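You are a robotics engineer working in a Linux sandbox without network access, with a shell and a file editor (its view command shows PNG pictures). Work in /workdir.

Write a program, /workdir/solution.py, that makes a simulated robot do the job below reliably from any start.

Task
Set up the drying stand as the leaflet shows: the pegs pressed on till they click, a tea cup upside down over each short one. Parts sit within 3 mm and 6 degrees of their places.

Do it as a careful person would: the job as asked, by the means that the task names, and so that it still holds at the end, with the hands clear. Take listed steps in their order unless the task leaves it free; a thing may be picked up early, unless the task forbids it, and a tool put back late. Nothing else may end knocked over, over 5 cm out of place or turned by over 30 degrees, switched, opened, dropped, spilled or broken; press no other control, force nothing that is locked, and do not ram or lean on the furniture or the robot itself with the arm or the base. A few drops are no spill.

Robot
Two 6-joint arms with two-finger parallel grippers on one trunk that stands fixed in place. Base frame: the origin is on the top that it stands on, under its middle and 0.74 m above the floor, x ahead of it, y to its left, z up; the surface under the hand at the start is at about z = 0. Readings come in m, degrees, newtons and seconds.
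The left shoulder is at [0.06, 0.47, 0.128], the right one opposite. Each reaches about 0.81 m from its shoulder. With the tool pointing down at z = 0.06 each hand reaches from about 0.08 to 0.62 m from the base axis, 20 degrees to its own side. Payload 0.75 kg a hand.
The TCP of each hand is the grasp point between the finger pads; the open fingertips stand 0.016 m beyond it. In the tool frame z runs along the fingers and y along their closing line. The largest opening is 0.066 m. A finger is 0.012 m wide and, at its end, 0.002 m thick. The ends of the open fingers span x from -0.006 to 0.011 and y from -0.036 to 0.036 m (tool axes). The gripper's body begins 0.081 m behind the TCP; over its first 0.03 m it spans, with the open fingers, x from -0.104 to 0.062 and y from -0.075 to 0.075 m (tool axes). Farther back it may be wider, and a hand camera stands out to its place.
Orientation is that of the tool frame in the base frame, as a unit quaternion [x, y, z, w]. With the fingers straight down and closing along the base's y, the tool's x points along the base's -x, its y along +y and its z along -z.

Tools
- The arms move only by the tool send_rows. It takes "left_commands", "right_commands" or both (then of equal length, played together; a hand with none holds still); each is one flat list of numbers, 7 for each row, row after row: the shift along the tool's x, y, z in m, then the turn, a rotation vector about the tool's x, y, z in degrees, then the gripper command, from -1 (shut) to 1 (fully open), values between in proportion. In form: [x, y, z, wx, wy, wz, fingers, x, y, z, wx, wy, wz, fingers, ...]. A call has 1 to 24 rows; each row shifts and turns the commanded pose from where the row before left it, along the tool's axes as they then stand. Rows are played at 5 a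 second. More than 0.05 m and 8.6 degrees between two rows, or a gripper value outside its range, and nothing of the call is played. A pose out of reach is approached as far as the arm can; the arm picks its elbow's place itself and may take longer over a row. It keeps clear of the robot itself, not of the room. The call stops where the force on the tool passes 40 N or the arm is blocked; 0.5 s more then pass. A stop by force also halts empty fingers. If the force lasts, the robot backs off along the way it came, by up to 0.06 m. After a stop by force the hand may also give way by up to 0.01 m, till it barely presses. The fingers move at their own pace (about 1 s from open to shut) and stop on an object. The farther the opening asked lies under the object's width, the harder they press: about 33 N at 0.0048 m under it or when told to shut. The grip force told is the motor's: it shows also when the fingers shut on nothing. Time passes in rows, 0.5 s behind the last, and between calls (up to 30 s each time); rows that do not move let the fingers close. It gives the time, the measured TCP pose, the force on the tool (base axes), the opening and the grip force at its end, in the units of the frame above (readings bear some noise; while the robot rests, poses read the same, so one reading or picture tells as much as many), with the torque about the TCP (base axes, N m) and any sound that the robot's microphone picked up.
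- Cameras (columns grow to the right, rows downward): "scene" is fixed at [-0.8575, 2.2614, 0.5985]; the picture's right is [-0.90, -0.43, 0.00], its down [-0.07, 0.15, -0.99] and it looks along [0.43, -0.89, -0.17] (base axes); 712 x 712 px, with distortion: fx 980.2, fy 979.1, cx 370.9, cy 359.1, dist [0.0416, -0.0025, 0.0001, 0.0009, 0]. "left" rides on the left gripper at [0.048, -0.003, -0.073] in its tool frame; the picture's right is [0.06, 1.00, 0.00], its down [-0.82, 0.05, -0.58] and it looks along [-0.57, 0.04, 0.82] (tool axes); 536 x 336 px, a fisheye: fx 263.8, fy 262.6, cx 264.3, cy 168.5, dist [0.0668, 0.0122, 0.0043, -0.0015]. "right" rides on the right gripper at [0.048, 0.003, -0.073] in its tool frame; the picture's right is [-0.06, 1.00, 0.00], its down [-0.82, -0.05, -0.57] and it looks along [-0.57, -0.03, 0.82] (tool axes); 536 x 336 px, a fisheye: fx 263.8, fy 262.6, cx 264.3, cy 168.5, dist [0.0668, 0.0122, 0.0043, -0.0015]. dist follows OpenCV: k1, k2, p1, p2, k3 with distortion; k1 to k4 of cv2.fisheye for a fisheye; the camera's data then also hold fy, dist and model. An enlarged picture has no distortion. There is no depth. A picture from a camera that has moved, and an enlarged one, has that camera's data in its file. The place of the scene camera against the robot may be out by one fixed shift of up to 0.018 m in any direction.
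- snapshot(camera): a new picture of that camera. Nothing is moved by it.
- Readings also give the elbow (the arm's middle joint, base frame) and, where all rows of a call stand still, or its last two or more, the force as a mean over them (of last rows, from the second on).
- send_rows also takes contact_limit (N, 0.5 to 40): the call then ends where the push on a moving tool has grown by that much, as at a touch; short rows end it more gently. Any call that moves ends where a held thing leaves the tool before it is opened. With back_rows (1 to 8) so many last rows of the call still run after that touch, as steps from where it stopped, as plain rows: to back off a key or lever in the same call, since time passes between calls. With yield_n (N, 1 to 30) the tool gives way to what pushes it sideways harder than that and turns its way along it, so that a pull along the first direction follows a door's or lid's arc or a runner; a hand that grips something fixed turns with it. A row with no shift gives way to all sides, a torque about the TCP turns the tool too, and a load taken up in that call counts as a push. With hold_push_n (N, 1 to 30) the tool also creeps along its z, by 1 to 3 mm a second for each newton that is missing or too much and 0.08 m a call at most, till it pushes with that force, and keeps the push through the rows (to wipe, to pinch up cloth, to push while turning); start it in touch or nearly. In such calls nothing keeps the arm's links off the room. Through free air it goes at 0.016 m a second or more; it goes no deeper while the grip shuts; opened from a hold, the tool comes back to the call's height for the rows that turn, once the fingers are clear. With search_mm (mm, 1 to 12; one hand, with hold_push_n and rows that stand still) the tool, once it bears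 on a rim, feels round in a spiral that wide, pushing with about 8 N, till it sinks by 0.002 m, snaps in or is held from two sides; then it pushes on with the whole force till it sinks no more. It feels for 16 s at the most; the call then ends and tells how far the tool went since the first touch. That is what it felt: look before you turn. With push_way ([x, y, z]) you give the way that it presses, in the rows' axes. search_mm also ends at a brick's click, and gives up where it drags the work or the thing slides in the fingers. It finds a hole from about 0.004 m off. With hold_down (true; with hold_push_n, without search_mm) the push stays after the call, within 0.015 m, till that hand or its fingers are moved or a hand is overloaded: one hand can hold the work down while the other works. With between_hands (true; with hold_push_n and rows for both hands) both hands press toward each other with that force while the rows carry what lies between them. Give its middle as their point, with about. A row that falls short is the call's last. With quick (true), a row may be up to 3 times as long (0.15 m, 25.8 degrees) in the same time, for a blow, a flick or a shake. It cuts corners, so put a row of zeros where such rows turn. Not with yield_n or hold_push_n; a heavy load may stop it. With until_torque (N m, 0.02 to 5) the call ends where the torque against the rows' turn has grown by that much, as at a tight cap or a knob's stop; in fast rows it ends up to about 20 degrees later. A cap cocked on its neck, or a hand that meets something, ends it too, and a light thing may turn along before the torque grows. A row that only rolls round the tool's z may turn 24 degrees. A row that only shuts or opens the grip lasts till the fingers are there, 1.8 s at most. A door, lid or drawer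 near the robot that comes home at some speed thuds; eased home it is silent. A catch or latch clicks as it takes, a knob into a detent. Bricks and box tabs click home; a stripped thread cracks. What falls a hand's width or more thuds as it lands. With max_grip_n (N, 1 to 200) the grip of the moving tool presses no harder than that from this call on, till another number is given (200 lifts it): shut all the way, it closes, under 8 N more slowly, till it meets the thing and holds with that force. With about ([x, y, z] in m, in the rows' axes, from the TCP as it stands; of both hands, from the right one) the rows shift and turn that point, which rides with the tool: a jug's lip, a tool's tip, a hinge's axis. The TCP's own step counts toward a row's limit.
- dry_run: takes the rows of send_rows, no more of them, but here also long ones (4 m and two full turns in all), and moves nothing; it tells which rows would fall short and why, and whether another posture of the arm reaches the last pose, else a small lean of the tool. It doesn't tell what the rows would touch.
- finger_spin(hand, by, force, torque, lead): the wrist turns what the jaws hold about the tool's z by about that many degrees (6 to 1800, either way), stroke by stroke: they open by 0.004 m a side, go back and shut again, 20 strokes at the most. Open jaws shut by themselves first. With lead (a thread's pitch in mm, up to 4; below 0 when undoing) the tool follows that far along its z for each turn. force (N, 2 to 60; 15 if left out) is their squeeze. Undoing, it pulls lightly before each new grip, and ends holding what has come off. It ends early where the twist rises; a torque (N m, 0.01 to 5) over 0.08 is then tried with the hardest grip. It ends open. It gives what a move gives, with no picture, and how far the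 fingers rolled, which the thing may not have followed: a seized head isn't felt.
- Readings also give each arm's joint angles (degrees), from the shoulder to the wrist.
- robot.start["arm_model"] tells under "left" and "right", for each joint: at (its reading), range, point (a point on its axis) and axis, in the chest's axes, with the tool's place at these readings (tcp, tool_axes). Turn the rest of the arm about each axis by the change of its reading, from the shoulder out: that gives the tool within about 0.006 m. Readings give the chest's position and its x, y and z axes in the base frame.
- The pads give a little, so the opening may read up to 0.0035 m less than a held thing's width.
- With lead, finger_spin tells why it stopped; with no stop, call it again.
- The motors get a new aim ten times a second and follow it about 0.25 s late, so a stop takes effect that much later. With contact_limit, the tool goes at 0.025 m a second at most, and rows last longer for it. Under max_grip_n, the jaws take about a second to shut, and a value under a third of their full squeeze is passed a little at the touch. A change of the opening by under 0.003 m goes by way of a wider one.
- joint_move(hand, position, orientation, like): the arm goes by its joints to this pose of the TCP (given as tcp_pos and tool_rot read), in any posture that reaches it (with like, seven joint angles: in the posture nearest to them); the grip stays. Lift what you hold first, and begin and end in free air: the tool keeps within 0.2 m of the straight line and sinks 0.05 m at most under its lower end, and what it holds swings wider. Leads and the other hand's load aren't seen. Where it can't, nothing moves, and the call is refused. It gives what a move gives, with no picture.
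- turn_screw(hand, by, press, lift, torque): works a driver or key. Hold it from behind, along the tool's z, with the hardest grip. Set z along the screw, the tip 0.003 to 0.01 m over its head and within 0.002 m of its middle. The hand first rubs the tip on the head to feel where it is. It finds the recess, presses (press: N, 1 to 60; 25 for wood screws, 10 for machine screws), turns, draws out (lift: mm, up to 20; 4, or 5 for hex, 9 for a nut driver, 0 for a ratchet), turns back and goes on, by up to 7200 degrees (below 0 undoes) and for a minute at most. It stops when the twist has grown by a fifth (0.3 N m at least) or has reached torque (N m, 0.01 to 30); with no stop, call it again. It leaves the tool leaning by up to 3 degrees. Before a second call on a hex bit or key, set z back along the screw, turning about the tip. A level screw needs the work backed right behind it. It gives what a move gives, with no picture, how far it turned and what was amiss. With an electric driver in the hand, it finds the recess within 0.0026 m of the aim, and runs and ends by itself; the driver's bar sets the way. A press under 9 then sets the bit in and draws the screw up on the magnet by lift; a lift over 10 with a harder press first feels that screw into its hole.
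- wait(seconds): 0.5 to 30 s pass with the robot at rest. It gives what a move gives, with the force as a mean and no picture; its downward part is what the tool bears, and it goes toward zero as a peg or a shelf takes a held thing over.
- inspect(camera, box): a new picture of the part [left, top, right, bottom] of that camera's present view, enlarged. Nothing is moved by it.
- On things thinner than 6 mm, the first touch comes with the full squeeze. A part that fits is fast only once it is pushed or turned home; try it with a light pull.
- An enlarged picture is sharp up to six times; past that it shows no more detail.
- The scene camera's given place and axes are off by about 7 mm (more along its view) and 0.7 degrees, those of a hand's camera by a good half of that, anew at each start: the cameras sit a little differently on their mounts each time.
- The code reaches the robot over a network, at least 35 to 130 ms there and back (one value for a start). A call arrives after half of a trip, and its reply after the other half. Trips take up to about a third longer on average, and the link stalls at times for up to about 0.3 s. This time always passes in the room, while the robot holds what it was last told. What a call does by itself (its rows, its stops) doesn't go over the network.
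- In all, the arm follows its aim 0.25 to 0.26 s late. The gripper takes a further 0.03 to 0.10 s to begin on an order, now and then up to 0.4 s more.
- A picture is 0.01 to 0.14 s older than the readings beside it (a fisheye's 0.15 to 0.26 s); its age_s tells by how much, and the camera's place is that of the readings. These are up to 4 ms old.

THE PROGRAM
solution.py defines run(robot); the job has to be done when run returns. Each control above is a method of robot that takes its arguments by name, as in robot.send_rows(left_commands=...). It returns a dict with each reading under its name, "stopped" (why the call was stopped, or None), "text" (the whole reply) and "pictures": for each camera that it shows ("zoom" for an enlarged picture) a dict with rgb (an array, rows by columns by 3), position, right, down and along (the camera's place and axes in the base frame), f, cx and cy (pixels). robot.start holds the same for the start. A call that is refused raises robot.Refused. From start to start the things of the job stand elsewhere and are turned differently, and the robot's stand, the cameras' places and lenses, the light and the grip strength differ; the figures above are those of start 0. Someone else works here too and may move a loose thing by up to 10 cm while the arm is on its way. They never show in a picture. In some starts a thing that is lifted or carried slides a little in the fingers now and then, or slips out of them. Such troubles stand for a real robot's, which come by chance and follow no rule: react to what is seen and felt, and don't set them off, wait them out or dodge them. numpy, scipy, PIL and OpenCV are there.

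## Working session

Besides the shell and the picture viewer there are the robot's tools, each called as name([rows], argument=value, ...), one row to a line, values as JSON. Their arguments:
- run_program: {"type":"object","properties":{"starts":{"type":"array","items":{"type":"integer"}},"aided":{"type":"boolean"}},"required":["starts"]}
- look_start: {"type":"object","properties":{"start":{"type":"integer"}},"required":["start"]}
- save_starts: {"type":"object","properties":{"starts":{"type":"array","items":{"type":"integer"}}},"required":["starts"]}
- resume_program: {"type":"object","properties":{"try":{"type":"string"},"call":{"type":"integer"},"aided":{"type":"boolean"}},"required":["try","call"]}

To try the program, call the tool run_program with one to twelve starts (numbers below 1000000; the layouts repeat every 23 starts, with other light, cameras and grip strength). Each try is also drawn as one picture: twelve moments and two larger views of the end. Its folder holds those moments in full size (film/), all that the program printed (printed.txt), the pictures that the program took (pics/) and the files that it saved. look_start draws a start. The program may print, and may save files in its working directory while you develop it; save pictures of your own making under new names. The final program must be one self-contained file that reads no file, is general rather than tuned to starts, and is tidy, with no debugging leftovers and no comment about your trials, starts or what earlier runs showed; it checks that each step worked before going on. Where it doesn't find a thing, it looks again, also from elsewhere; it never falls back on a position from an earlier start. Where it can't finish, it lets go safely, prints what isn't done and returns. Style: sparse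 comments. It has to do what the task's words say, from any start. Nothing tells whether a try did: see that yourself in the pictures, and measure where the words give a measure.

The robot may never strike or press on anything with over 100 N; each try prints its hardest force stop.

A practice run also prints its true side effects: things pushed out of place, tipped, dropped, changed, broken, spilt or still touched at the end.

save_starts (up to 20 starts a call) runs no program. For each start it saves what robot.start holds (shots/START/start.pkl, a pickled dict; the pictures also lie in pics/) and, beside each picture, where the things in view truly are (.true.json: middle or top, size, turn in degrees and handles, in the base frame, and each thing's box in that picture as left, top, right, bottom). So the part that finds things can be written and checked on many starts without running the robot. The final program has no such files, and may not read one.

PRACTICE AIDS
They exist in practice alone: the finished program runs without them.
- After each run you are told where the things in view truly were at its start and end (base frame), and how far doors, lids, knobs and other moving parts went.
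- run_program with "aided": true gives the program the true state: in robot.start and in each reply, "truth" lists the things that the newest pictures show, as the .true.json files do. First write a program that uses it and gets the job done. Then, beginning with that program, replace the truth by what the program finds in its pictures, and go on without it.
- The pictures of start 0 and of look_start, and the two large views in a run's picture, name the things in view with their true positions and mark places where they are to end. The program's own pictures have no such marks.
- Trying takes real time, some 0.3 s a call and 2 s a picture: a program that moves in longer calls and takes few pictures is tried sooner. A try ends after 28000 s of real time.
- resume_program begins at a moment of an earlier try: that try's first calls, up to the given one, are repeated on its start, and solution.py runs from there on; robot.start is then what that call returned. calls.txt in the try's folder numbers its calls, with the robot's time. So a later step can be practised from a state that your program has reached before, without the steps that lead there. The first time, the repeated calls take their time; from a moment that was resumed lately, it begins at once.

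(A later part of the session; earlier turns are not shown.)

```bash
cd /workdir; cat src/45_parts.py src/46_boxes.py src/47_finding.py src/48_room.py
```

```text
# ------------------------------------------------------------------ the parts

def turned(*profile):
    """A convex body of revolution from (radius, height) pairs in mm."""
    a = np.linspace(0, 2 * np.pi, 48, endpoint=False)
    return np.vstack([np.c_[r * np.cos(a), r * np.sin(a), np.full(len(a), z)] for r, z in profile]) * MM


def block(a, b, low, high, corner, bevel):
    """A box with rounded upright corners and bevelled edges, from half sizes and heights in mm."""
    angle = np.linspace(0, np.pi / 2, 5)
    rings = [(low, bevel), (low + 0.3 * bevel, 0.3 * bevel), (low + bevel, 0),
             (high - bevel, 0), (high - 0.3 * bevel, 0.3 * bevel), (high, bevel)]
    return np.array([(sx * (a - corner + (corner - less) * np.cos(t)), sy * (b - corner + (corner - less) * np.sin(t)), z)
                     for z, less in rings for sx in (1, -1) for sy in (1, -1) for t in angle]) * MM


def plate(thickness, *profile):
    """An upright plate from (half width, height) pairs in mm."""
    return np.array([(sx * a, sy * thickness / 2, z) for a, z in profile for sx in (1, -1) for sy in (1, -1)]) * MM


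def rod(a, b, radius):
    return np.vstack([np.add(end, radius * np.vstack([np.eye(3), -np.eye(3)])) for end in (a, b)]) * MM


class Kind:
    """A sort of thing: its colour, the convex pieces that show it, and upright boxes (mm) that hold it."""

    def __init__(self, name, material, pieces, boxes, core, period=0.0, foot=0.0, count=1):
        self.name, self.material, self.pieces = name, material, pieces
        self.seated, self.wires = pieces, []
        self.boxes = np.array(boxes) * MM
        self.core = UP * core * MM
        self.period, self.foot, self.count = period, foot, count
        self.height = self.boxes[:, 3].max()
        ring = np.array([(np.cos(t), np.sin(t)) for t in np.arange(12) * 30 * DEG]).round(6)
        lows = [0, *self.boxes[:-1, 3]]
        self.points = np.array([(*(np.sign(d) * (a - corner, b - corner) + d * corner), z)
                                for (a, b, corner, top), low in zip(self.boxes, lows)
                                for z in np.linspace(low, top, 2 + int((top - low) / 0.025)) for d in ring])


def peg_kind(name, material, height, rim, count):
    pieces = [turned((19.7, rim), (19.7, 2.7), (11, 11)), turned((10, 11), (7, 17)),
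              turned((7, 11), (7, height - 5), (4, height))]
    return Kind(name, material, pieces, [(19.5, 19.5, 19.5, 5), (15, 15, 15, 13), (8, 8, 8, height)], 6, count=count)


PEG = peg_kind("short peg", "white", 48, 1.0, 4)
TALL_PEG = peg_kind("tall peg", "orange", 110, 0, 1)
CUP = Kind("cup", "green", [turned((27, 0), (26, 20), (24.5, 36), (22.3, 51.5), (18, 60))],
           [(27, 27, 27, 36), (24.5, 24.5, 24.5, 60)], 30, count=4)
HOOP = Kind("hoop", "teal", [block(32, 8, 0, 12, 2, 1)], [(32, 8, 2, 12), (25.5, 2.5, 2.5, 75)], 7, np.pi, count=4)
HOLDER = Kind("spoon holder", "pale", [block(35, 28, 0, 70, 6, 1.8)], [(35, 28, 6, 70)], 35, np.pi)
DIVIDER = Kind("divider", "glossy teal",
               [plate(3, (20.3, 0), (24.3, 4), (24.3, 66)), plate(3, (18, 60), (18, 83), (16.5, 86.5), (13, 88))],
               [(24.3, 1.5, 1.5, 66), (18, 1.5, 1.5, 88)], 45, np.pi, foot=0.006)
WIRE = [(-23, 0, 12), (-23, 0, 58), (-15, 0, 70), (0, 0, 73), (15, 0, 70), (23, 0, 58), (23, 0, 12)]
HOOP.wires = [rod(a, b, 3) for a, b in zip(WIRE, WIRE[1:])]
HOOP.seated = [block(32, 8, 9, 12, 2, 1)]
HOLDER.seated = [block(35, 28, 12, 70, 6, 1.8)]
DIVIDER.seated = [plate(3, (18, 68), (18, 83), (16.5, 86.5), (13, 88))]
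KINDS = (CUP, TALL_PEG, HOOP, DIVIDER, HOLDER, PEG)


class Thing:
    def __init__(self, kind, pose):
        self.kind, self.pose = kind, pose
        self.place = None


def part_marks(view, pieces, material, pose, reach):
    """Where a part's outline shows in a picture: model points, pixels, normals, and how many were in sight."""
    to_camera = view.pose.inv() * pose
    points, tangents = outline(pieces, to_camera, 140)
    uv, t, n = edge_frames(view, to_camera, points, tangents)
    seen = view.visible(uv, 3)
    if seen.sum() < 4:
        return np.zeros((0, 3)), np.zeros((0, 2)), np.zeros((0, 2)), 0
    points, uv, t, n = points[seen], uv[seen], t[seen], n[seen]
    scale = view.focal[0] / norm(to_camera(points.mean(0)))
    reach = max(1.5, reach * scale)
    offsets = np.arange(-reach - 0.5, reach + 0.6, 0.5)[None]
    likeness = view.colour(material)
    step = np.linalg.norm(profiles(view.rgb, uv, t, n, offsets + 0.8) - profiles(view.rgb, uv, t, n, offsets - 0.8), axis=2)
    inner, outer = (profiles(likeness, uv, t, n, offsets + k)
                    for k in (-max(2, 1.2 * MM * scale), max(2.5, 0.8 * MM * scale)))
    gate = ramp(inner - outer, 0.1, 0.6)
    shift, height = best_peak(step * gate * (1 - 0.3 * (offsets / reach) ** 2), offsets[0])
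    at = uv + n * shift[:, None]
    good = (height > 5) & view.visible(at, 3)
    return points[good], at[good], n[good], len(points)


def fit_part(views, pieces, material, prior, prior_info, reaches=(4 * MM, 2 * MM, MM)):
    """A part's pose from its outlines, their information on it, and per view the marks that fit and those in sight."""
    pose, info, tally = prior, np.zeros((6, 6)), np.zeros((len(views), 2))
    for reach in reaches:
        marks = [part_marks(view, pieces, material, pose, reach) for view in views]
        if sum(len(m[0]) for m in marks) < 8:
            return prior, np.zeros((6, 6)), np.array([(0, m[3]) for m in marks]).reshape(-1, 2)
        sigmas = [max(0.5, max(reach / 4, 0.3 * MM) * view.focal[0] / norm(view.pose.p - pose.p)) for view in views]

        def misfit(p):
            return np.concatenate([((view.project(p(points)) - at) * n).sum(1) / sigma
                                   for view, (points, at, n, _), sigma in zip(views, marks, sigmas)])
        pose, info, r = solve_pose(misfit, pose, prior, prior_info, 3)
        each = np.split(np.abs(r) < 2, np.cumsum([len(m[0]) for m in marks])[:-1])
        tally = np.array([(e.sum(), m[3]) for e, m in zip(each, marks)])
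    return pose, info, tally


ON_TABLE = spread(0.02, 0.02, 0.03 * MM, 0.02 * DEG, 0.02 * DEG, 0.5)
ASKEW = spread(0.02, 0.02, 3 * MM, 5 * DEG, 5 * DEG, 0.5)
TUMBLED = spread(0.02, 0.02, 8 * MM, 15 * DEG, 15 * DEG, 15 * DEG)
LYING, TOPPLED = 95 * DEG, 20 * DEG


def tipped(kind, tilt, level=0.0):
    """A part tilted toward x, with its core over the origin and its lowest point at that level."""
    R = rot_y(tilt)
    return Pose((-R[0] @ kind.core, 0, level - (np.vstack(kind.pieces) @ R[2]).min()), R)


def rests_of(kind, level):
    """How a part may have come to rest on the table or on the slab, and how freely it may differ from that."""
    rests = [(Pose(UP * (level + 0.004)), ASKEW) if level else (Pose(UP * kind.foot), ON_TABLE)]
    if kind is CUP:
        rests += [(tipped(kind, tilt * DEG, level), TUMBLED) for tilt in (95, 180, 72, 50, 25, 122, 150)]
    return rests


# ------------------------------------------------------------------ obstacles
# An obstacle is an upright box with round corners: x, y, yaw, half length, half width, corner, top, slope of the top.

HOLDER_WALLS = np.array([(0, 0, 35, 28, 55), (33.5, 0, 1.5, 28, 70), (-33.5, 0, 1.5, 28, 70),
                         (0, 25, 35, 3, 70), (0, -25, 35, 3, 70)]) * MM


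def boxes_of(kind, pose):
    if pose.tilt < 10 * DEG and kind is HOLDER:
        return np.array([(*pose((x, y, 0))[:2], pose.yaw, a, b, 0, pose.p[2] + top, 0) for x, y, a, b, top in HOLDER_WALLS])
    if pose.tilt < 10 * DEG:
        return np.array([(*pose.p[:2], pose.yaw, a, b, corner, pose.p[2] + top, 0) for a, b, corner, top in kind.boxes])
    points = pose(kind.points)
    return box_round(points[:, :2], points[:, 2].max())


def box_round(points, top, corner=0.0):
    centre, size, angle = cv2.minAreaRect(points.astype("f4"))
    half = np.divide(size, 2)
    return np.array([(*centre, angle * DEG, *half, min(corner, *half), top, 0)])


def clearance(boxes, points, each=False):
    """Each point's distance from the nearest box, or from each."""
    x, y, yaw, a, b, corner, top, slope = np.asarray(boxes, "f4").T[:, :, None]
    px, py, pz = np.asarray(points, "f4").T
    c, s = np.cos(yaw), np.sin(yaw)
    along = (px - x) * c + (py - y) * s
    u, v = np.abs(along) - a + corner, np.abs((py - y) * c - (px - x) * s) - b + corner
    side = np.hypot(np.maximum(u, 0), np.maximum(v, 0)) + np.minimum(np.maximum(u, v), 0) - corner
    over = (pz - top - slope * along) / np.hypot(1, slope)
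    apart = np.where((side > 0) & (over > 0) & (slope == 0), np.hypot(side, over), np.maximum(side, over))
    return apart if each else apart.min(0)


# ------------------------------------------------------------- finding things

CELL = 0.004
TABLE = np.array([(-0.068, -0.8), (0.8, 0.6)])
CELLS = lattice(*(np.arange(a, b, CELL) for a, b in TABLE.T))
FLOOR = np.c_[CELLS, np.zeros(len(CELLS))]
CELLS_SHAPE = tuple(len(np.unique(c)) for c in CELLS.T)


def likeness_map(views, material, z):
    """For each cell of the table, the share of the pictures that show that material at height z; and their number."""
    points = np.c_[CELLS, np.full(len(CELLS), z)].astype("f4")
    total, weight = np.zeros((2, *CELLS_SHAPE), "f4")
    for view in views:
        ray = (points - view.pose.p.astype("f4")).reshape(*CELLS_SHAPE, 3)
        uv = view.lens(ray @ view.pose.R.astype("f4"))
        w = view.visible(uv) * ramp(np.hypot(ray[..., 0], ray[..., 1]), 0.55, 0.3)
        total += sample(view.colour(material), uv) * w
        weight += w
    return total / (weight + 0.1), weight


def views_of(views, point, most=7):
    sees = [v for v in views if norm(v.pose.p - point) < 0.55 and v.visible(v.project(point[None]), 5)[0]]
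    return sorted(sees, key=lambda v: norm(v.pose.p - point))[:most]


def match(views, kind, rest, place, span=0.015):
    """The pose near place whose outlines best part the thing's colour from the rest, and that contrast."""
    period = kind.period if np.sin(rest.tilt) < 0.1 else 2 * np.pi
    steps = np.arange(-span, span + 1e-6, 0.003)
    shifts = lattice(steps, steps, [0])
    maps = [(cv2.dilate(v.colour(kind.material), np.ones((3, 3))), v.colour(kind.material)) for v in views]
    best = (0.0, standing(*place) * rest)
    for yaw in np.arange(0, period or 1e-6, 12 * DEG):
        pose = standing(*place, yaw) * rest
        total, count = np.zeros((2, len(shifts)))
        for view, (grown, plain) in zip(views, maps):
            to_camera = view.pose.inv() * pose
            points, tangents = outline(kind.pieces, to_camera, 40)
            n = edge_frames(view, to_camera, points, tangents)[2] * view.focal[0] * 0.003 / norm(to_camera.p)
            uv = view.project(pose(points) + shifts[:, None])
            seen = view.visible(uv + n)
            total += ((sample(grown, uv - 0.6 * n) - sample(plain, uv + 1.2 * n)) * seen).sum(1)
            count += seen.sum(1)
        score = total / (count + 15)
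        if score.max() > best[0]:
            best = (score.max(), pose.moved(*shifts[score.argmax()]))
    return best


def examine(views, kind, rests, place):
    """The pose near place that suits the pictures best, of those in which a part may rest, and how well it does."""
    best = (0.0, None)
    for rest, freedom in rests:
        contrast, pose = match(views, kind, rest, place)
        if contrast > 0.2 and norm(pose(kind.core)[:2] - place) > 0.013:
            contrast, pose = match(views, kind, rest, pose(kind.core)[:2])
        for _ in range(3 if freedom is TUMBLED else 1):
            pose, _, tally = fit_part(views, kind.pieces, kind.material, pose, freedom)
        quality = (contrast + tally[:, 0].sum() / (tally[:, 1].sum() + 40)) / 2 - 0.05 * (freedom is TUMBLED)
        if quality > best[0]:
            best = (quality, pose)
        if best[0] > 0.72:
            break
    return best


def find(views, kind, level, allowed, known):
    """The poses of the parts of a kind, other than the known ones, that rest at a level among the allowed cells."""
    rests, z = rests_of(kind, level), level + kind.foot + kind.core[2]
    likely = likeness_map(views, kind.material, z)[0] ** 2 * allowed.reshape(CELLS_SHAPE)
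    size = np.clip(kind.boxes[0, 0] / 3 / CELL, 1.5, 3)
    found, open_cells, count = [], allowed.copy(), kind.count - len(known)
    for _ in range(count + 7):
        peaks = cv2.GaussianBlur(likely, (0, 0), size).ravel() * open_cells
        if len(found) == count or peaks.max() < 0.04:
            break
        place = CELLS[peaks.argmax()]
        quality, pose = examine(views_of(views, np.r_[place, z]), kind, rests, place)
        open_cells &= np.linalg.norm(CELLS - place, axis=1) > 0.015
        if quality > 0.5 and all(norm(pose(kind.core) - other(kind.core)) > 0.015 for other in found + known):
            found.append(pose)
            likely[(clearance(boxes_of(kind, pose), FLOOR) < 0.012).reshape(CELLS_SHAPE)] = 0
    return found


# ------------------------------------------------------------------- the room

ROBOT_BOXES = np.array([(0, side * 0.47, 0, 0.168, 0.106, 0.085, 0.025, 0) for side in (1, -1)]
                       + [(0.06, side * 0.47, 0, 0.065, 0.065, 0.06, 0.17, 0) for side in (1, -1)]
                       + [(0, 0, 0, 0.058, 0.058, 0.058, 0.045, 0), (-0.015, 0, 0, 0.055, 0.04, 0.035, 0.7, 0)])
LEAFLET_DEPTH, LEAFLET_HEIGHT = 0.146, 0.265
FOREIGN_HEIGHT = 0.115


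def slab_boxes(slab):
    local = ([(0, 0, *SLAB_HALF, SLAB_ROUND, SLAB_TOP)]
             + [(x, y, a + 0.0015, b + 0.0015, 0.002, FRAME_TOP) for x, y, a, b in FRAMES]
             + [(*stud, 0.005, 0.005, 0.005, STUD_TOP) for stud in STUDS + [TALL_STUD]])
    return np.array([(*slab((x, y, 0))[:2], slab.yaw, *rest, 0) for x, y, *rest in local])


def patches(mask):
    count, labels = cv2.connectedComponents(mask.astype(np.uint8))
    return [CELLS[labels.ravel() == i] for i in range(1, count)]


def within(boxes, margin):
    return np.any([clearance([box], FLOOR) < margin for box in boxes], 0)


def leaflet_boxes(cells):
    """A leaflet that leans back from the front edge of its footprint."""
    ys = np.unique(cells[:, 1])
    front = np.array([cells[cells[:, 1] == y, 0].min() for y in ys]) - CELL / 2
    part = np.abs(front - np.median(front)) < 0.025
    part[:3] = part[-3:] = False
    yaw = -np.arctan(np.polyfit(ys[part], front[part], 1)[0]) if part.sum() > 25 else 0.0
    turned_cells = cells @ rot_z(yaw)[:2, :2]
    edge = np.median((np.c_[front, ys] @ rot_z(yaw)[:2, :2])[:, 0])
    middle, half = turned_cells[:, 1].min() + np.ptp(turned_cells[:, 1]) / 2, np.ptp(turned_cells[:, 1]) / 2 + CELL
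    d, h = LEAFLET_DEPTH / 2, LEAFLET_HEIGHT
    return [(*(rot_z(yaw) @ (edge + x, middle, 0))[:2], yaw, d, half, 0, top, slope)
            for x, top, slope in ((d, h / 2, h / LEAFLET_DEPTH), (3 * d, h, 0))]


def ground(views):
    """Which cells of the table are taken, and which are bare."""
    share, weight = likeness_map(views, "other", 0.003)
    taken = share * (weight + 0.1) / (weight + 1e-6) > 0.85
    return taken & (weight > 0.3), ~taken & (weight > 0.3)


def find_room(views, slab):
    """Boxes for the walls, the robot, the leaflets and other large things."""
    taken, bare = ground(views)
    xs, ys = (np.unique(c) for c in CELLS.T)
    back = xs[bare[:, (ys > -0.6) & (ys < 0.35)].mean(1) > 0.1].max()
    right = ys[bare[(xs > 0.15) & (xs < 0.65)].mean(0) > 0.2].min()
    boxes = [(back + 0.2, 0, 0, 0.2, 2, 0, 2, 0), (0, right - 0.2, 0, 2, 0.2, 0, 2, 0), *ROBOT_BOXES]
    taken &= ~within([*boxes, slab_boxes(slab)[0]], 0.008).reshape(CELLS_SHAPE)
    gapless = cv2.morphologyEx(taken.astype(np.uint8), cv2.MORPH_CLOSE, np.ones((3, 3)))
    for cells in patches(cv2.morphologyEx(gapless, cv2.MORPH_OPEN, np.ones((23, 23)), borderValue=0)):
        if cells[:, 0].max() > back - 0.1:
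            boxes += leaflet_boxes(cells)
        else:
            boxes += list(box_round(cells, FOREIGN_HEIGHT))
    return np.array(boxes)


def boxes_over(cells, top):
    """Boxes that cover a patch closely."""
    box = box_round(cells, top, 0.015)[0]
    if len(cells) * CELL**2 > 2.9 * box[3] * box[4] or box[3:5].max() < 0.04:
        return [box]
    along = cells[:, np.ptp(cells, axis=0).argmax()]
    return [box for side in (1, -1) for box in boxes_over(cells[side * (along - along.mean()) < 2 * CELL], top)]


def find_foreign(views, known):
    """Boxes for whatever else stands on the table. The chrome tap mirrors the wood: only its dome stands out."""
    open_cells = (~within(known, 0.012) & (CELLS[:, 0] > 0.03)).reshape(CELLS_SHAPE)
    by_wall = CELLS[within(known[:1], 0.12), 0].min()
    boxes = [box for cells in patches(ground(views)[0] & open_cells) if len(cells) > 20
             for box in boxes_over(cells, LEAFLET_HEIGHT if cells[:, 0].max() > by_wall else FOREIGN_HEIGHT)]
    open_cells &= ~within([*known, *boxes], 0.015).reshape(CELLS_SHAPE) & (CELLS[:, 1] > 0.1).reshape(CELLS_SHAPE)
    domes = cv2.GaussianBlur((likeness_map(views, "other", 0.032)[0] * open_cells) ** 2, (0, 0), 1.5)
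    if domes.max() > 0.4:
        x, y = CELLS[domes.argmax()]
        boxes += [(x, y, 0, 0.02, 0.02, 0.02, 0.04, 0), (x + 0.033, y, 0, 0.043, 0.013, 0.01, 0.156, 0)]
    return np.reshape(boxes, (-1, 8))


def stand_box(divider):
    return (*divider.p[:2], divider.yaw, 0.021, 0.026, 0.002, 0.021, 0)
```

```bash
cd /workdir; cat src/50_arm.py src/55_table.py
```

```text
# ------------------------------------------------------------------- the arms

JOINT_LOW = np.array([-170, -90, -78, -80, 12, -165]) * DEG
JOINT_HIGH = np.array([170, 66, 72, 80, 120, 165]) * DEG
JOINT_SPARE = 4 * DEG
STIFFNESS = np.array([43, 265, 227, 78, 37, 10.4])
USEFUL_REACH = 0.585
# The robot won't let its fingers, taken as open, into a cylinder round the arm's foot.
GUARD_RADIUS, GUARD_TOP = 0.11, 0.09
FINE_JOINTS = [0, 3, 4, 5]
TOUCH = 8.0
ENTERED = 0.0035


class Trouble(Exception):
    """Something is not as expected, and the table has to be looked over anew."""


def eased(count):
    return (1 - np.cos(np.linspace(0, np.pi, count + 1)[1:])) / 2


def sag_and_play(q):
    """How far each joint's aim must lie from the joint to bear gravity, and how much more to overcome friction."""
    tool, points, axes = chain(np.zeros(3), q)
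    masses = ((0.6, points[2], 2), (0.6, points[3], 3), (0.9, tool((0, 0, -0.11)), 6))
    load = sum(mass * ((at - points)[:, 0] * axes[:, 1] - (at - points)[:, 1] * axes[:, 0]) * (np.arange(6) < joints)
               for mass, at, joints in masses)
    sag = np.array([0, -0.1, -0.35, 0, 0, 0]) - load * (0, 1.48, 0, 6.6, 3.5, 0)
    return sag * DEG, np.array([0.14, 0.47 + 0.83 * load[1], 0.47, 0.12, 0.22, 0.17]) * DEG


class Arm:
    """Moves one arm to true poses, allowing for its geometry's errors and its joints' friction."""

    def __init__(self, robot, hand):
        self.robot, self.hand = robot, hand
        start = robot.start
        self.shoulder = np.add(start["chest position"], start["arm_model"][hand]["point"][1])
        self.heard = ""
        self.read(start)
        self.kinematics = Kinematics(self.shoulder, self.reading.inv() * camera_reading(start["pictures"][hand]))
        self.aim, self.synced = self.q, False
        self.way, self.trim = np.zeros((2, 6))
        self.gap, self.caution = FULL_OPENING, 0.0

    def read(self, reply):
        self.reply = reply
        self.reading = Pose(reply[self.hand + "_tcp_pos"], Rotation.from_quat(reply[self.hand + "_tool_rot"]).as_matrix())
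        self.opening, self.squeeze = reply[self.hand + "_grip_width"], reply[self.hand + "_gripper_force"]
        self.q = joints_for(self.shoulder, self.reading)
        self.heard += str(reply.get("heard") or "")

    @property
    def tool(self):
        return self.kinematics.tool(self.q)

    def slack(self, tool):
        """How far within reach a pose lies, in m; negative where the arm can't take it."""
        q = self.kinematics.joints(tool)
        room = min((q - JOINT_LOW).min(), (JOINT_HIGH - q).min()) * 0.2
        return min(USEFUL_REACH - stretch(self.shoulder, tool), room)

    def joints(self, tool):
        return np.clip(self.kinematics.joints(tool), JOINT_LOW - JOINT_SPARE, JOINT_HIGH + JOINT_SPARE)

    def links(self, q):
        """Points along the forearm, and the upper arm's knee."""
        q = q + self.kinematics.zeros
        elbow, wrist = chain(self.shoulder, q)[1][2:4]
        return np.vstack([np.linspace(wrist, elbow, 6), self.shoulder + rot_z(q[0]) @ rot_y(q[1]) @ (UPPER_ARM * UP)])

    def room_to_guard(self, q):
        points = chain(self.shoulder, q)[0](finger_points(FULL_OPENING))
        outside = np.linalg.norm(points[:, :2] - self.shoulder[:2], axis=1) - GUARD_RADIUS
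        return np.maximum(outside, points[:, 2] - GUARD_TOP).min() - self.caution

    def halt(self, why):
        self.aim, self.synced, self.way = self.q, False, np.zeros(6)
        raise Trouble("the %s arm didn't get there: %s" % (self.hand, why))

    def sync(self):
        """Rows are relative, so the commanded pose has to be made known at the start and after a halt."""
        aim = self.q + sag_and_play(self.q)[0]
        pose = chain(self.shoulder, aim)[0]
        try:
            self.read(self.robot.joint_move(hand=self.hand, position=pose.p.tolist(),
                                            orientation=Rotation.from_matrix(pose.R).as_quat().tolist(),
                                            like=self.reply[self.hand + "_joint angles"]))
        except self.robot.Refused:
            return
        self.aim, self.synced = aim, True
        self.way, self.trim = np.zeros((2, 6))

    def _rows(self, a, b):
        step = chain(self.shoulder, a)[0].inv() * chain(self.shoulder, b)[0]
        turn = rotvec(step.R) / DEG
        if norm(step.p) < 0.049 and norm(turn) < 8.5 and np.abs(b - a).max() < 20 * DEG:
            return [[*step.p, *turn]]
        return self._rows(a, (a + b) / 2) + self._rows((a + b) / 2, b)

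    def send(self, aims, still=0):
        """Plays commanded joint angles as rows; raises Trouble if the arm is stopped or falls short."""
        rows = [row for a, b in zip([self.aim, *aims], aims) for row in self._rows(a, b)] + [[0] * 6] * still
        rows = [row + [2 * self.gap / FULL_OPENING - 1] for row in rows]
        for i in range(0, len(rows), 24):
            self.read(self.robot.send_rows(**{self.hand + "_commands": np.ravel(rows[i:i + 24]).tolist()}))
            if "meet the robot" in self.reply["text"]:
                self.caution += 0.004
            if self.reply["stopped"] or "out of reach" in self.reply["text"]:
                self.halt(self.reply["stopped"] or "a row fell short")
        self.aim = [self.aim, *aims][-1]

    def fingers(self, gap):
        self.gap = gap
        self.send([], 1)

    def follow(self, path, still=0):
        if not self.synced:
            self.sync()
        q, aim, aims, run = self.q, self.aim, [], np.zeros(6)
        for goal in path:
            moving = np.abs(goal - q) > 0.05 * DEG
            way = np.where(moving, np.sign(goal - q), self.way)
            run = run * (way == self.way) + np.abs(goal - q) * moving
            self.way, q = way, np.where(moving, goal, q)
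            sag, play = sag_and_play(goal)
            aim = np.where(moving, goal + sag + self.trim + way * play, aim)
            aims.append(aim)
        self.send(aims, still)
        self.trim = np.clip(self.trim + 0.4 * (q - self.q) * (run > 0.6 * DEG), -0.8 * DEG, 0.8 * DEG)

    def nudge(self, change):
        """Turns joints by small angles, taking up the play of those that turn round."""
        way = np.where(np.abs(change) > 0.025 * DEG, np.sign(change), 0)
        taken_up = (way - self.way) * sag_and_play(self.q)[1] * 0.8
        aim = self.aim + (change + taken_up) * (way != 0)
        self.way = np.where(way != 0, way, self.way)
        self.send([(self.aim + aim) / 2, aim])

    def relax(self):
        if not self.synced:
            return
        self.way = np.zeros(6)
        self.send([self.q + sag_and_play(self.q)[0] + self.trim])

    def jacobian(self, point):
        _, points, axes = chain(self.shoulder, self.q + self.kinematics.zeros)
        return np.c_[np.cross(axes, self.kinematics.base.inv()(point) - points), axes].T

    def align(self, held, goal, tolerance):
        """Steers by the waist and the wrist, so that the shoulder alone can let the held frame down onto the goal."""
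        weights = np.array([1 / (0.1 * MM), 1 / (0.1 * MM), 0, 1 / DEG, 1 / DEG, 3 / DEG])
        damping = np.diag(np.square(np.array([0.5, 4, 0.5, 1]) / DEG))
        for _ in range(7):
            now = self.tool * held
            jac, change = self.jacobian(now.p), np.zeros(6)
            error = goal.minus(now) + jac[:, 1] * max(now.p[2] - goal.p[2], 0) / jac[2, 1]
            if norm(error[:2]) < tolerance and abs(error[5]) < tolerance / 0.035:
                return
            a = jac[:, FINE_JOINTS] * weights[:, None]
            change[FINE_JOINTS] = np.linalg.solve(a.T @ a + damping, a.T @ (error * weights))
            self.nudge(change * (np.abs(change) > 0.15 * np.abs(change).max()))

    def approach(self, held, goal, above=0.008):
        q = self.joints(goal * held.inv())
        q[1] -= above / norm(goal.p[:2] - self.shoulder[:2])
        self.straight(self.kinematics.tool(q), 0.012)
        self.align(held, goal, 0.55 * MM)

    def lower(self, held, goal, entry=0.0, force=TOUCH, until=None):
        """Lets the held frame down by the shoulder, gently till it is past the entry's height, then with that force.

        The other joints keep it upright from the entry on and bear their share of the load. Returns the height left.
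        """
        jac = self.jacobian((self.tool * held).p)
        sinking, bearing, lever = -np.linalg.inv(jac)[:, 2], -jac[2] / STIFFNESS, -jac[2, 1]
        lag, unloaded = (sum(sag_and_play(self.q)) + self.trim)[1], self.aim
        if self.way[1] > 0:
            lag += np.clip(self.aim[1] - self.q[1] - lag, -0.4 * DEG, 0.4 * DEG) / 2
        self.way[1], self.heard = 1, ""
        guided = min(entry, (self.tool * held).p[2] - goal.p[2])
        for _ in range(14):
            left = (self.tool * held).p[2] - goal.p[2]
            pressing = (self.aim[1] - self.q[1] - lag) / bearing[1]
            most = force if left < entry - ENTERED else TOUCH
            if left < 0.7 * MM or pressing > most or (until and until in self.heard):
                break
            drop = min(max(left - entry, 0) + min(most + 3 - pressing, 9) * bearing[1] * lever, left)
            aim = unloaded + sinking * max(guided - left, 0) + bearing * max(pressing - 4, 0)
            aim[1] = self.aim[1] + max(drop, MM) / lever + max(-pressing - 3, 0) * bearing[1]
            self.send([self.aim + (aim - self.aim) * t for t in (0.4, 0.8, 1)])
        return (self.tool * held).p[2] - goal.p[2]

    def line(self, start, goal, step=0.03):
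        """Joint angles along a straight line of the tool."""
        d = goal.minus(start)
        count = 1 + int(np.pi / 2 * max(norm(d[:3]) / step, norm(d[3:]) / (7 * DEG)))
        return [self.joints(start.plus(d * t)) for t in eased(count)]

    def straight(self, goal, step=0.02, still=0):
        self.follow(self.line(self.tool, goal, step), still)

    def swing(self, start, goal):
        """Joint angles along a straight line of the joints."""
        a, b = self.joints(start), self.joints(goal)
        poses = [chain(self.shoulder, a + (b - a) * t)[0] for t in np.linspace(0, 1, 7)]
        steps = np.array([p.minus(o) for p, o in zip(poses, poses[1:])]).reshape(6, 2, 3)
        rate = (np.linalg.norm(steps, axis=2) / (0.04, 7.5 * DEG)).max() * 6
        t = np.cumsum([0.3, 0.65] + [1] * int(rate) + [0.65, 0.35, 0.15])
        return [a + (b - a) * s for s in t / t[-1]]

    def at_height(self, tool, z):
        """That pose at another height, drawn in toward the shoulder if it must be."""
        wrist = tool.p - tool.R[:, 2] * WRIST_TO_TCP - self.shoulder + UP * (z - tool.p[2])
        most = np.sqrt(max((USEFUL_REACH + 0.005) ** 2 - wrist[2] ** 2, 0.01))
        inward = wrist[:2] * min(0, most / norm(wrist[:2]) - 1)
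        return tool.moved(*inward, z - tool.p[2])


# ------------------------------------------------------ what is on the table

ANYTHING = np.array([(0.4, 0, 0, 1, 1, 0, 0.125, 0)])
SEATED = spread(0.003, 0.003, 0.1 * MM, 0.1 * DEG, 0.1 * DEG, 0.1)


def places_for(kind):
    """Where the parts of a kind go in the slab's frame, in an order that keeps the hand clear of those before."""
    spots = {PEG: STUDS, CUP: STUDS, HOOP: HOOP_FRAMES[::-1], TALL_PEG: [TALL_STUD]}.get(kind, [HOLDER_FRAME])
    if kind is DIVIDER:
        return [standing(*HOLDER_FRAME, 90 * DEG, SLAB_TOP + 0.003)]
    return [standing(*spot, z=SLAB_TOP) for spot in spots]


class Table:
    def __init__(self):
        self.slab = self.room = None
        self.things, self.foreign, self.stand = [], [], []

    def obstacles(self, but=None):
        if self.room is None:
            return ROBOT_BOXES
        return np.vstack([self.room, slab_boxes(self.slab), *self.foreign, *self.stand,
                          *(boxes_of(t.kind, t.pose) for t in self.things if t is not but)])

    def loose(self, kind):
        return [t for t in self.things if t.kind is kind and t.place is None]

    def missing(self, kind):
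        return kind.count - sum(t.kind is kind for t in self.things)

    def filled(self, kind):
        return {t.place: t for t in self.things if t.kind is kind and t.place is not None}

    def vacant(self, kind):
        """The places that are ready for a part of this kind."""
        ready = self.filled({CUP: PEG, DIVIDER: HOLDER}[kind]) if kind in (CUP, DIVIDER) else range(kind.count)
        return sorted(set(ready) - set(self.filled(kind)))

    def seat(self, kind, place):
        if kind is DIVIDER and self.filled(HOLDER):
            return self.filled(HOLDER)[0].pose * standing(0, 0, 90 * DEG, 0.003)
        return self.slab * places_for(kind)[place]

    def facing(self, view, thing):
        """The picture without the things that may hide this one."""
        far = norm(thing.pose.p[:2] - view.pose.p[:2])
        return view.without([t for t in self.things if norm(t.pose.p[:2] - view.pose.p[:2]) < far - 0.005])

    def refit(self, views, thing):
        """A thing's pose in these pictures, the share of its outline that fits, and how much of that is in sight."""
        kind, views = thing.kind, [self.facing(view, thing) for view in views]
        if thing.place is None:
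            pose, _, tally = fit_part(views, kind.pieces, kind.material, thing.pose, ON_TABLE)
        else:
            pose, _, tally = fit_part(views, kind.seated, kind.material, thing.pose, SEATED, (3 * MM, 2 * MM, MM))
        fitting, in_sight = tally.sum(0)
        return pose, fitting / max(in_sight, 1), in_sight

    def gone(self, view, thing):
        _, share, in_sight = self.refit([view], thing)
        return in_sight > 70 and share < 0.2

    def sight_slab(self, view, spot):
        """What the picture's frames tell of the arm's error at a spot, and whether they are in place (None: can't tell)."""
        view, camera = view.without(self.things), self.slab.inv() * view.pose
        in_sight = (view.visible(view.project(self.slab(RIMS)), 4) & (np.linalg.norm(RIMS - camera.p, axis=1) < 0.35)).sum()
        tracked, _, marks = track_slab(view, camera, spread(1.5 * MM, 1.5 * MM, 0.3 * MM, 0.1 * DEG, 0.1 * DEG, 0.3 * DEG))
        error = ((view.pose * tracked.inv() * self.slab.inv())(spot) - spot) * (1, 1, 0) * (marks >= 30)
        return error, None if in_sight < 30 else bool(marks > 0.3 * in_sight and norm(error) < 3 * MM)

    def locate_slab(self, views, kinematics):
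        """Makes sure of the slab's pose; False where the pictures don't show it well enough."""
        if self.slab is not None:
            votes = [self.sight_slab(view, self.slab.p)[1] for view in views]
            if votes.count(True) >= votes.count(False):
                return True
        before = {hand: k.errors for hand, k in kinematics.items()}
        slab, agreeing = calibrate(views, kinematics)
        if min(agreeing.values()) < 3:
            for hand, errors in before.items():
                kinematics[hand].set(errors)
            return False
        for thing in self.things:
            if thing.place is not None:
                thing.pose = slab * self.slab.inv() * thing.pose
        self.slab = slab
        return True

    def confirm(self, views, thing):
        """Brings a thing's pose up to date; False where it isn't there any more."""
        if thing.kind in (PEG, TALL_PEG) and thing.place is not None:
            return True
        pose, share, in_sight = self.refit(views_of(views, thing.pose(thing.kind.core)), thing)
        if in_sight < 60:
            return True
        if share < (0.4 if thing.place is None else 0.2):
            return False
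        thing.pose = pose
        if thing.kind is CUP and thing.place is not None and norm(pose.p - self.seat(CUP, thing.place).p) > 2.3 * MM:
            thing.place = None
        return True

    def search(self, views):
        """Finds the parts that aren't accounted for: on the table, or else fallen onto the slab."""
        on_slab = within(slab_boxes(self.slab)[:1], 0.005)
        for level, area in ((0.0, ~on_slab & (CELLS[:, 1] < 0.46)), (SLAB_TOP, on_slab)):
            for kind in filter(self.missing, KINDS):
                solid = [t for t in self.things if not (kind is CUP and t.kind is PEG and t.place is not None)]
                taken = within([*self.room, *(box for t in solid for box in boxes_of(t.kind, t.pose))], 0.005)
                for pose in find(views, kind, level, area & ~taken, [t.pose for t in self.things if t.kind is kind]):
                    self.things.append(Thing(kind, pose))
                    if kind is DIVIDER and not level:
                        self.stand = [stand_box(pose)]

    def update(self, views):
        if self.room is None:
            self.room = find_room(views, self.slab)
        self.things = [t for t in self.things if self.confirm(views, t)]
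        self.search(views)
        self.foreign = []
        self.foreign = find_foreign([view.without(self.things) for view in views], self.obstacles())
```

```bash
cd /workdir; cat src/60_plan.py src/65_errand.py
```

```text
# ------------------------------------------------------------------- planning

# A grip: its height on the part, the hand's heading against the part's length, the width held, and a handicap.
Grip = namedtuple("Grip", "height turn width handicap")
GRIPS = {
    PEG: [Grip(0.032, 0, 0.018, 0)],
    TALL_PEG: [Grip(0.06, 0, 0.017, 0)],
    CUP: [Grip(0.027, 0, 0.049, 0), Grip(0.038, 0, 0.047, 1)],
    HOOP: [Grip(0.045, 90 * DEG, 0.051, 0), Grip(0.069, 0, 0.005, 1)],
    HOLDER: [Grip(0.055, 0, 0.056, 0)],
    DIVIDER: [Grip(0.075, 0, 0.003, 0), Grip(0.08, 90 * DEG, 0.036, 0)],
}
LEANS = np.array([-28, -15, 0, 12, 24, 35, 45, 55]) * DEG
RIGHTING_LEANS, ANY_LEAN = np.array([-65, 65]) * DEG, np.arange(-210, 211, 10) * DEG
MOST_SLANT = 62 * DEG
PINCH = np.array([3, 0, 8]) * MM
STAND_OFF = 0.065
HOVER = 0.035
AWKWARD, NO_WAY = 7.0, 100.0
Move = namedtuple("Move", "cost arm grip lean source target")


def gap_for(grip):
    return min(grip.width + 0.022, FULL_OPENING)


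def grasp_pose(part, grip, lean):
    axes = part.R @ tool_axes(grip.turn, lean)
    return Pose(part(UP * grip.height) - axes @ PINCH, axes)


def backed_off(tool, distance=STAND_OFF):
    return tool.moved(*(tool.R[:, 2] * -distance))


def room_for(arm, tools, gap, boxes, load=()):
    """The least distance of the fingers, the gripper, the arm's links and a load from all they must keep off."""
    hand = np.vstack([finger_points(gap), BODY_POINTS, *load])
    thick = np.r_[np.where(hand[:, 2] < -0.06, 0.004, 0), np.full(6, 0.04), 0.02]
    least = np.inf
    for tool in tools:
        q = arm.kinematics.joints(tool)
        points = np.vstack([tool(hand), arm.links(q)])
        near = boxes[clearance(boxes, tool.p[None] * (1, 1, 0), each=True)[:, 0] < 0.55]
        near = near[near[:, 6] + near[:, 7] * near[:, 3] > points[:, 2].min() - 0.04]
        free = np.minimum(clearance(near, points), points[:, 2] + 0.002) if len(near) else points[:, 2]
        least = min(least, (free - thick).min(), arm.room_to_guard(q))
    return least


def frames_in_sight(arm, tool, slab):
    """Roughly the share of the slab's frames that the hand's camera sees past the fingers."""
    q = (tool * arm.kinematics.mount).inv()(slab(RIMS))
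    across, down = np.arctan2(q[:, :2], q[:, 2:]).T / DEG
    return np.mean((np.abs(across) < np.where(down < -8, 52, 10)) & (np.abs(down) < 33))


def turns_of(kind, pose):
    """The poses in which the part looks the same, and its y axis is about level."""
    start = np.arctan2(-pose.R[2, 1], -pose.R[2, 0]) if pose.tilt > TOPPLED and not kind.period else 0
    turns = [pose * standing(0, 0, start + a) for a in np.arange(0, 2 * np.pi - 1e-6, kind.period or 15 * DEG)]
    return [turn for turn in turns if kind.period or abs(turn.R[2, 1]) < 0.35]


def stance(arm, grip, lean, turns, boxes, slab=None):
    """The cost of taking a part, or setting it down, with that grip in the best of these poses; and that pose."""
    rated = []
    for part in turns:
        tool = grasp_pose(part, grip, lean)
        slant = np.arccos(np.clip(-tool.R[2, 2], -1, 1))
        above = [tool.moved(z=HOVER), backed_off(tool)]
        slack = slant < MOST_SLANT and min(arm.slack(t) for t in (tool, *above))
        if slack > 0:
            cost = (2 * (1 - min(slack, 0.03) / 0.03) ** 2 + (arm.kinematics.joints(tool)[3] / (50 * DEG)) ** 2
                    + (slant / (45 * DEG)) ** 2 + grip.handicap)
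            if slab is not None:
                cost += 1.5 * (1 - min(frames_in_sight(arm, above[0], slab), 0.4) / 0.4) ** 2 + 3 * grip.handicap
            rated.append((cost, part, [tool, backed_off(tool, STAND_OFF / 2), above[1]]))
    best = (NO_WAY, None)
    for cost, part, tools in sorted(rated, key=lambda r: r[0]):
        if cost >= best[0]:
            break
        room = room_for(arm, tools[:1], gap_for(grip), boxes)
        if room > 0.003 and tools[0].R[2, 2] > -0.999:
            room = min(room, room_for(arm, tools[1:], gap_for(grip), boxes))
        cost += 6 * (1 - min(room, 0.016) / 0.016) ** 2
        if room > 0.003 and cost < best[0]:
            best = (cost, part)
    return best


def stances(arms, kind, pose, boxes, slab=None, leans=LEANS):
    turns = turns_of(kind, pose)
    return {key: stance(*key, turns, boxes, slab) for key in product(arms, GRIPS[kind], leans)}


def cheapest(moves):
    return min(moves, key=lambda move: move.cost, default=Move(NO_WAY, *[None] * 5))


def best_move(sources, targets):
    """The cheapest way to carry a part, given the stances at both ends."""
    return cheapest(Move(source[0] + targets[key][0], *key, source[1], targets[key][1]) for key, source in sources.items())


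def free_spots(boxes, count=6):
    """Spots on the table, within easy reach, with room all round."""
    spots = lattice(np.arange(0.16, 0.5, 0.02), np.arange(-0.5, 0.3, 0.02), [0.005])
    room, found = np.minimum(clearance(boxes, spots), 0.1) - 0.05 * np.linalg.norm(spots - (0.25, -0.05, 0), axis=1), []
    while len(found) < count and room.max() > 0.035:
        found.append(spots[room.argmax(), :2])
        room[np.linalg.norm(spots[:, :2] - found[-1], axis=1) < 0.1] = 0
    return found


def best_relay(arms, thing, targets, boxes):
    """The cheapest move to a free spot on the table, counting the way on from there."""
    if thing.kind is CUP and thing.pose.tilt > TOPPLED:
        return best_righting(arms, thing.pose, boxes)
    sources, moves = stances(arms, thing.kind, thing.pose, boxes), []
    for spot in free_spots(boxes):
        for yaw in np.arange(0, thing.kind.period or 1e-6, 45 * DEG):
            there = stances(arms, thing.kind, standing(*spot, yaw), boxes)
            move = best_move(sources, there)
            moves.append(move._replace(cost=move.cost + (best_move(there, targets).cost if targets else 0)))
    return cheapest(moves)


def best_righting(arms, pose, boxes):
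    """A move that sets a toppled cup on its rim, or so nearly that it rocks upright, or else lays it ready for that."""
    sources = stances(arms, CUP, pose, boxes, leans=ANY_LEAN)
    sources = {key: source for key, source in sources.items() if source[0] < NO_WAY}
    spots = [standing(*spot, yaw) for spot in free_spots(boxes) for yaw in np.arange(0, 360, 30) * DEG]
    best = cheapest([])
    for tilt, handicap in ((0, 0), (16 * DEG, 2), (LYING, 10)):
        if best.cost > handicap + 3:
            turns = [spot * rest for rest in (tipped(CUP, t) for t in {tilt, -tilt}) for spot in spots]
            if tilt == LYING:
                turns = [turn for turn in turns
                         if any(s[0] < 3 for s in stances(arms, CUP, turn, boxes, leans=RIGHTING_LEANS).values())]
            move = best_move(sources, {key: stance(*key, turns, boxes) for key in sources})
            best = cheapest([best, move._replace(cost=move.cost + handicap)])
    return best


def plan(arms, table, kind):
    """The next part of a kind to take, how, and its place; no place where it is only to be set down elsewhere."""
    loose, places = table.loose(kind), table.vacant(kind)
    count = min(len(loose), len(places))
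    on_slab = [t for t in loose if clearance(slab_boxes(table.slab)[:1], t.pose(kind.core)[None] * (1, 1, 0))[0] < 0.02]
    boxes = table.obstacles(loose[0] if len(loose) == 1 else next(iter(on_slab), None))
    sources = [stances(arms, kind, t.pose, table.obstacles(t)) for t in loose]
    targets = [stances(arms, kind, table.seat(kind, place), boxes, table.slab) for place in places[:count]]
    moves = [[best_move(s, t) for t in targets] for s in sources]
    order = min(permutations(range(len(loose))),
                key=lambda order: sum(moves[i][j].cost * (1 if j else 1.5) for j, i in enumerate(order[:count])))
    for i in sorted(order, key=lambda i: loose[i] not in on_slab):
        thing, move = loose[i], moves[i][0]
        if move.cost > AWKWARD and kind is not DIVIDER:
            relay = best_relay(arms, thing, targets[0], table.obstacles(thing))
            if relay.cost + AWKWARD / 2 < min(move.cost, NO_WAY):
                return thing, relay, None
        if move.cost < NO_WAY:
            return thing, move, places[0]
    others = [t for t in table.things if t.place is None and t is not thing and t.kind is not DIVIDER]
    for other in sorted(others, key=lambda t: norm(t.pose.p - thing.pose.p))[:2]:
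        relay = best_relay(arms, other, None, table.obstacles())
        if relay.cost < NO_WAY and norm(other.pose.p - thing.pose.p) < 0.15:
            return other, relay, None
    raise Trouble("there is no way to take the " + kind.name)


# ------------------------------------------------------------ moving one part

# How far above its seat a part is clear of what receives it, and where it has to be in line with it.
CLEAR = {PEG: 0.012, TALL_PEG: 0.012, CUP: 0.048, HOOP: 0.008, HOLDER: 0.008, DIVIDER: 0.067}
ENTRY = {**CLEAR, CUP: 0.0, DIVIDER: 0.063}
STAND_DEPTH = 0.016
ALL_THE_WAY = 1.0
LOOK_OVER = 0.028
LIFT = 0.045
PRESS = 28.0
EMPTY = 0.0008
# How far a held part may be from a guess (y: the closing line, z: its own), how far to search, how much better it must fit.
FIRM = ((0.6 * MM, 0.2 * MM, 0.3 * MM, 0.2 * DEG, 0.5 * DEG), (2.5 * MM, 1.2 * MM), 0.0)
SLID = ((4 * MM, 0.3 * MM, 4 * MM, 0.2 * DEG, 0.6 * DEG), (7 * MM, 4 * MM, 2 * MM, 1.2 * MM), 0.1)
TURNED = ((4 * MM, 0.4 * MM, 4 * MM, 0.5 * DEG, 6 * DEG), SLID[1], 0.17)
GUESSES = [(0, 0, FIRM), (0, 0, SLID), (0.009, 0, SLID), (0, 0, TURNED),
           *((drop, pivot * DEG, TURNED) for drop in (0.002, 0.012) for pivot in (-14, 14))]
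AIMS = [np.zeros(3)] * 2 + [rot_z(i * 144 * DEG)[:, 0] * (0.9 + 0.2 * i) * MM for i in range(5)]


def fit_held(view, kind, grip, expected):
    """The pose of a held part, the share of its outline that fits, and whether it has slid or pivoted."""
    view.hidden = view.paint(kind.wires, expected, 1, view.hidden)
    closing, upright = view.tool.R[:, 1], expected.R[:, 2]
    middle, axes = Pose(UP * grip.height), np.kron(np.eye(2), np.c_[np.cross(closing, upright), closing, upright])
    pieces = [piece - middle.p for piece in kind.pieces]
    twist = (2.5 if grip.turn else 0.5) * DEG
    best, score, count = None, -np.inf, 0
    for drop, pivot, (sigmas, reaches, margin) in GUESSES[:1] if grip.width < 0.01 else GUESSES:
        guess = (expected * middle).plus(np.r_[-UP * drop, closing * pivot])
        info = axes @ spread(*sigmas, twist) @ axes.T
        pose, _, [(fitting, in_sight)] = fit_part([view], pieces, kind.material, guess, info, reaches)
        share = fitting / max(in_sight, 1)
        if share - margin > score and fitting >= 1.1 * count:
            best, score, count = (pose * middle.inv(), share, margin > 0), share - margin, fitting
        if best[1] > 0.87:
            break
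    return best


class Errand:
    def __init__(self, job, thing, move):
        self.job, self.table, self.thing, self.move = job, job.table, thing, move
        self.arm, self.grip, self.kind = move.arm, move.grip, thing.kind
        self.held = self.gripped = self.origin = None

    def check_grip(self):
        if not max(self.grip.width - 0.006, EMPTY) < self.arm.opening < self.grip.width + 0.002:
            raise Trouble("the %s is not between the fingers" % self.kind.name)

    def pick(self):
        arm, thing, lean = self.arm, self.thing, self.move.lean
        arm.gap = gap_for(self.grip)
        self.job.travel(arm, backed_off(grasp_pose(self.move.source, self.grip, lean)))
        view = self.job.look(arm)
        thing.pose = self.move.source
        part, share, _ = self.table.refit([view], thing)
        if share < 0.45 or norm(part.p - thing.pose.p) > 0.008:
            raise Trouble("the %s is no longer where it was" % self.kind.name)
        near = [t for t in self.table.things if t.place is None and t is not thing and norm(t.pose.p - part.p) < 0.18]
        if not self.job.just_surveyed and any(self.table.gone(view, t) for t in near):
            raise Trouble("a part near the %s has been moved" % self.kind.name)
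        self.job.just_surveyed = False
        if self.kind is not DIVIDER or self.grip.turn:  # seen edge on, the divider's outline tells too little
            thing.pose = part if self.kind.period or part.tilt > TOPPLED else Pose(part.p, thing.pose.R)
        self.close_on(thing.pose)
        self.lift()

    def close_on(self, part):
        arm, tool = self.arm, grasp_pose(part, self.grip, self.move.lean)
        arm.straight(tool.moved(z=MM))
        arm.align(Pose(), tool, 1.3 * MM)
        if arm.tool.p[2] > tool.p[2] + 2.5 * MM and arm.lower(Pose(), tool.moved(z=MM)) > 4 * MM:
            raise Trouble("the fingers met something at the " + self.kind.name)
        arm.fingers(0)
        self.check_grip()
        held = arm.tool.inv() * part
        self.held = self.gripped = held.moved(y=-held(UP * self.grip.height)[1])
        self.origin = arm.tool * self.held

    def lift(self):
        """Lifts the part and makes sure of the grip before carrying it anywhere."""
        arm = self.arm
        opening, squeeze = arm.opening, arm.squeeze
        arm.straight(arm.tool.moved(z=LIFT))
        if arm.squeeze < squeeze / 2:
            arm.fingers(0)
        if abs(arm.opening - opening) > 1.3 * MM:
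            raise Trouble("the %s slipped as it was lifted" % self.kind.name)

    def measure(self):
        """Sees how the part sits in the hand, and returns the picture."""
        self.check_grip()
        view = self.job.look(self.arm)
        pose, share, slid = fit_held(view, self.kind, self.grip, view.tool * self.gripped)
        if share < 0.4:
            raise Trouble("the %s has shifted in the hand" % self.kind.name)
        self.thing.pose, self.held = pose, view.tool.inv() * pose
        if slid:
            self.gripped = self.held
        return view

    def hover(self, target, height):
        """Holds the part over the target; returns the picture from there and the target, turned to suit a round part."""
        self.job.travel(self.arm, target.moved(z=height) * self.held.inv(), self.thing, self.held)
        view = self.measure()
        if not self.kind.period:
            target = Pose(target.p, rot_z(self.thing.pose.minus(target)[5]) @ target.R)
        tool = target * self.held.inv()
        room = room_for(self.arm, [tool], gap_for(self.grip), self.table.obstacles(self.thing))
        if self.arm.slack(tool) < -0.01 or room < -0.002:
            raise Trouble("the %s sits badly in the hand" % self.kind.name)
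        return view, target

    def enter(self, seat):
        """Lets the part down into its seat; False where it doesn't get there."""
        arm, held, entry = self.arm, self.held, ENTRY[self.kind]
        arm.approach(held, seat.moved(z=max(entry - MM, 0)))
        self.check_grip()
        if self.kind in (PEG, TALL_PEG):
            with suppress(Trouble):
                arm.lower(held, seat.moved(z=-0.004), entry + 0.004, PRESS, "snap")
            return "snap" in arm.heard
        if self.kind is DIVIDER:
            return arm.lower(held, seat.moved(z=entry - 0.008), 0.008) < ENTERED and self.slide_home(seat)
        if self.kind is CUP:
            arm.lower(held, seat.moved(z=MM))
            arm.align(held, seat, 0.55 * MM)
        return arm.lower(held, seat.moved(z=0.3 * MM), entry) < ENTERED

    def slide_home(self, seat):
        """Follows the grooves down in stages; a divider that has slid in the fingers gets there early."""
        for height in (0.04, 0.025, 0.012):
            self.arm.straight(seat.moved(z=height + 0.003) * self.held.inv(), 0.01)
            if self.arm.lower(self.held, seat.moved(z=height), ALL_THE_WAY, 2 * TOUCH) > ENTERED:
                return False
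        return self.arm.lower(self.held, seat, ALL_THE_WAY) < 0.012

    def put(self, place):
        arm, thing, kind = self.arm, self.thing, self.kind
        seat = min(turns_of(kind, self.table.seat(kind, place)), key=lambda p: norm(p.minus(self.move.target)))
        for aim in AIMS:
            view, seat = self.hover(seat, CLEAR[kind] + LOOK_OVER)
            error, in_place = self.table.sight_slab(view, seat.p)
            if in_place is False:
                raise Trouble("the slab has been moved")
            if self.enter(seat.moved(*(error + aim))):
                break
            self.check_grip()
            arm.straight(arm.tool.moved(z=seat.p[2] + CLEAR[kind] + 0.012 - (arm.tool * self.held).p[2]))
        else:
            raise Trouble("the %s doesn't go into its place" % kind.name)
        thing.pose, thing.place = seat, place
        view = self.let_go()
        if kind not in (PEG, TALL_PEG):
            pose, share, in_sight = self.table.refit([view], thing)
            if in_sight > 40 and share < 0.12:
                raise Trouble("the %s didn't stay in its place" % kind.name)
            thing.pose = pose.moved(*-self.table.sight_slab(view, seat.p)[0])
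        if kind is CUP and norm(thing.pose.p - seat.p) > 1.8 * MM:
            thing.place = None

    def set_down(self, target):
        target = self.hover(target, LOOK_OVER)[1]
        self.arm.approach(self.held, target)
        self.arm.lower(self.held, target)
        self.thing.pose = target if target.tilt > TOPPLED else standing(*target.p[:2], target.yaw)
        self.thing.pose, share, _ = self.table.refit([self.let_go()], self.thing)
        if share < 0.45:
            raise Trouble("the %s didn't stay where it was set down" % self.kind.name)

    def let_go(self):
        """Opens the hand and backs off; returns the picture from there."""
        arm = self.arm
        arm.relax()
        arm.fingers(gap_for(self.grip))
        self.held = None
        arm.straight(backed_off(arm.tool), still=2)
        return self.job.look(arm)

    def take_back(self):
        """Sets the part down where it was; the divider has to find the slot in its stand."""
        arm, held, origin = self.arm, self.held, self.origin
        self.thing.pose = origin
        if norm((arm.tool * held).p[:2] - origin.p[:2]) > 0.01:
            arm.straight(arm.at_height(arm.tool, arm.tool.p[2] + 0.015))
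            self.job.travel(arm, origin.moved(z=LIFT) * held.inv(), self.thing, held)
        if self.kind is DIVIDER:
            for aim in AIMS[1:]:
                arm.approach(held, origin.moved(*aim[:2], STAND_DEPTH))
                if arm.lower(held, origin, STAND_DEPTH) < 0.01:
                    break
                arm.straight(arm.tool.moved(z=0.015))
        else:
            arm.lower(held, origin, ALL_THE_WAY)
        arm.relax()

    def give_up(self):
        """Takes a part that is still in the hand back to where it was, and clears the hand."""
        arm = self.arm
        if self.held is not None and arm.opening > EMPTY and self.thing.place is None:
            with suppress(Trouble):
                self.take_back()
        arm.fingers(gap_for(self.grip))
        self.held = None
        arm.straight(arm.at_height(backed_off(arm.tool, 0.04), arm.tool.p[2] + 0.04))
```

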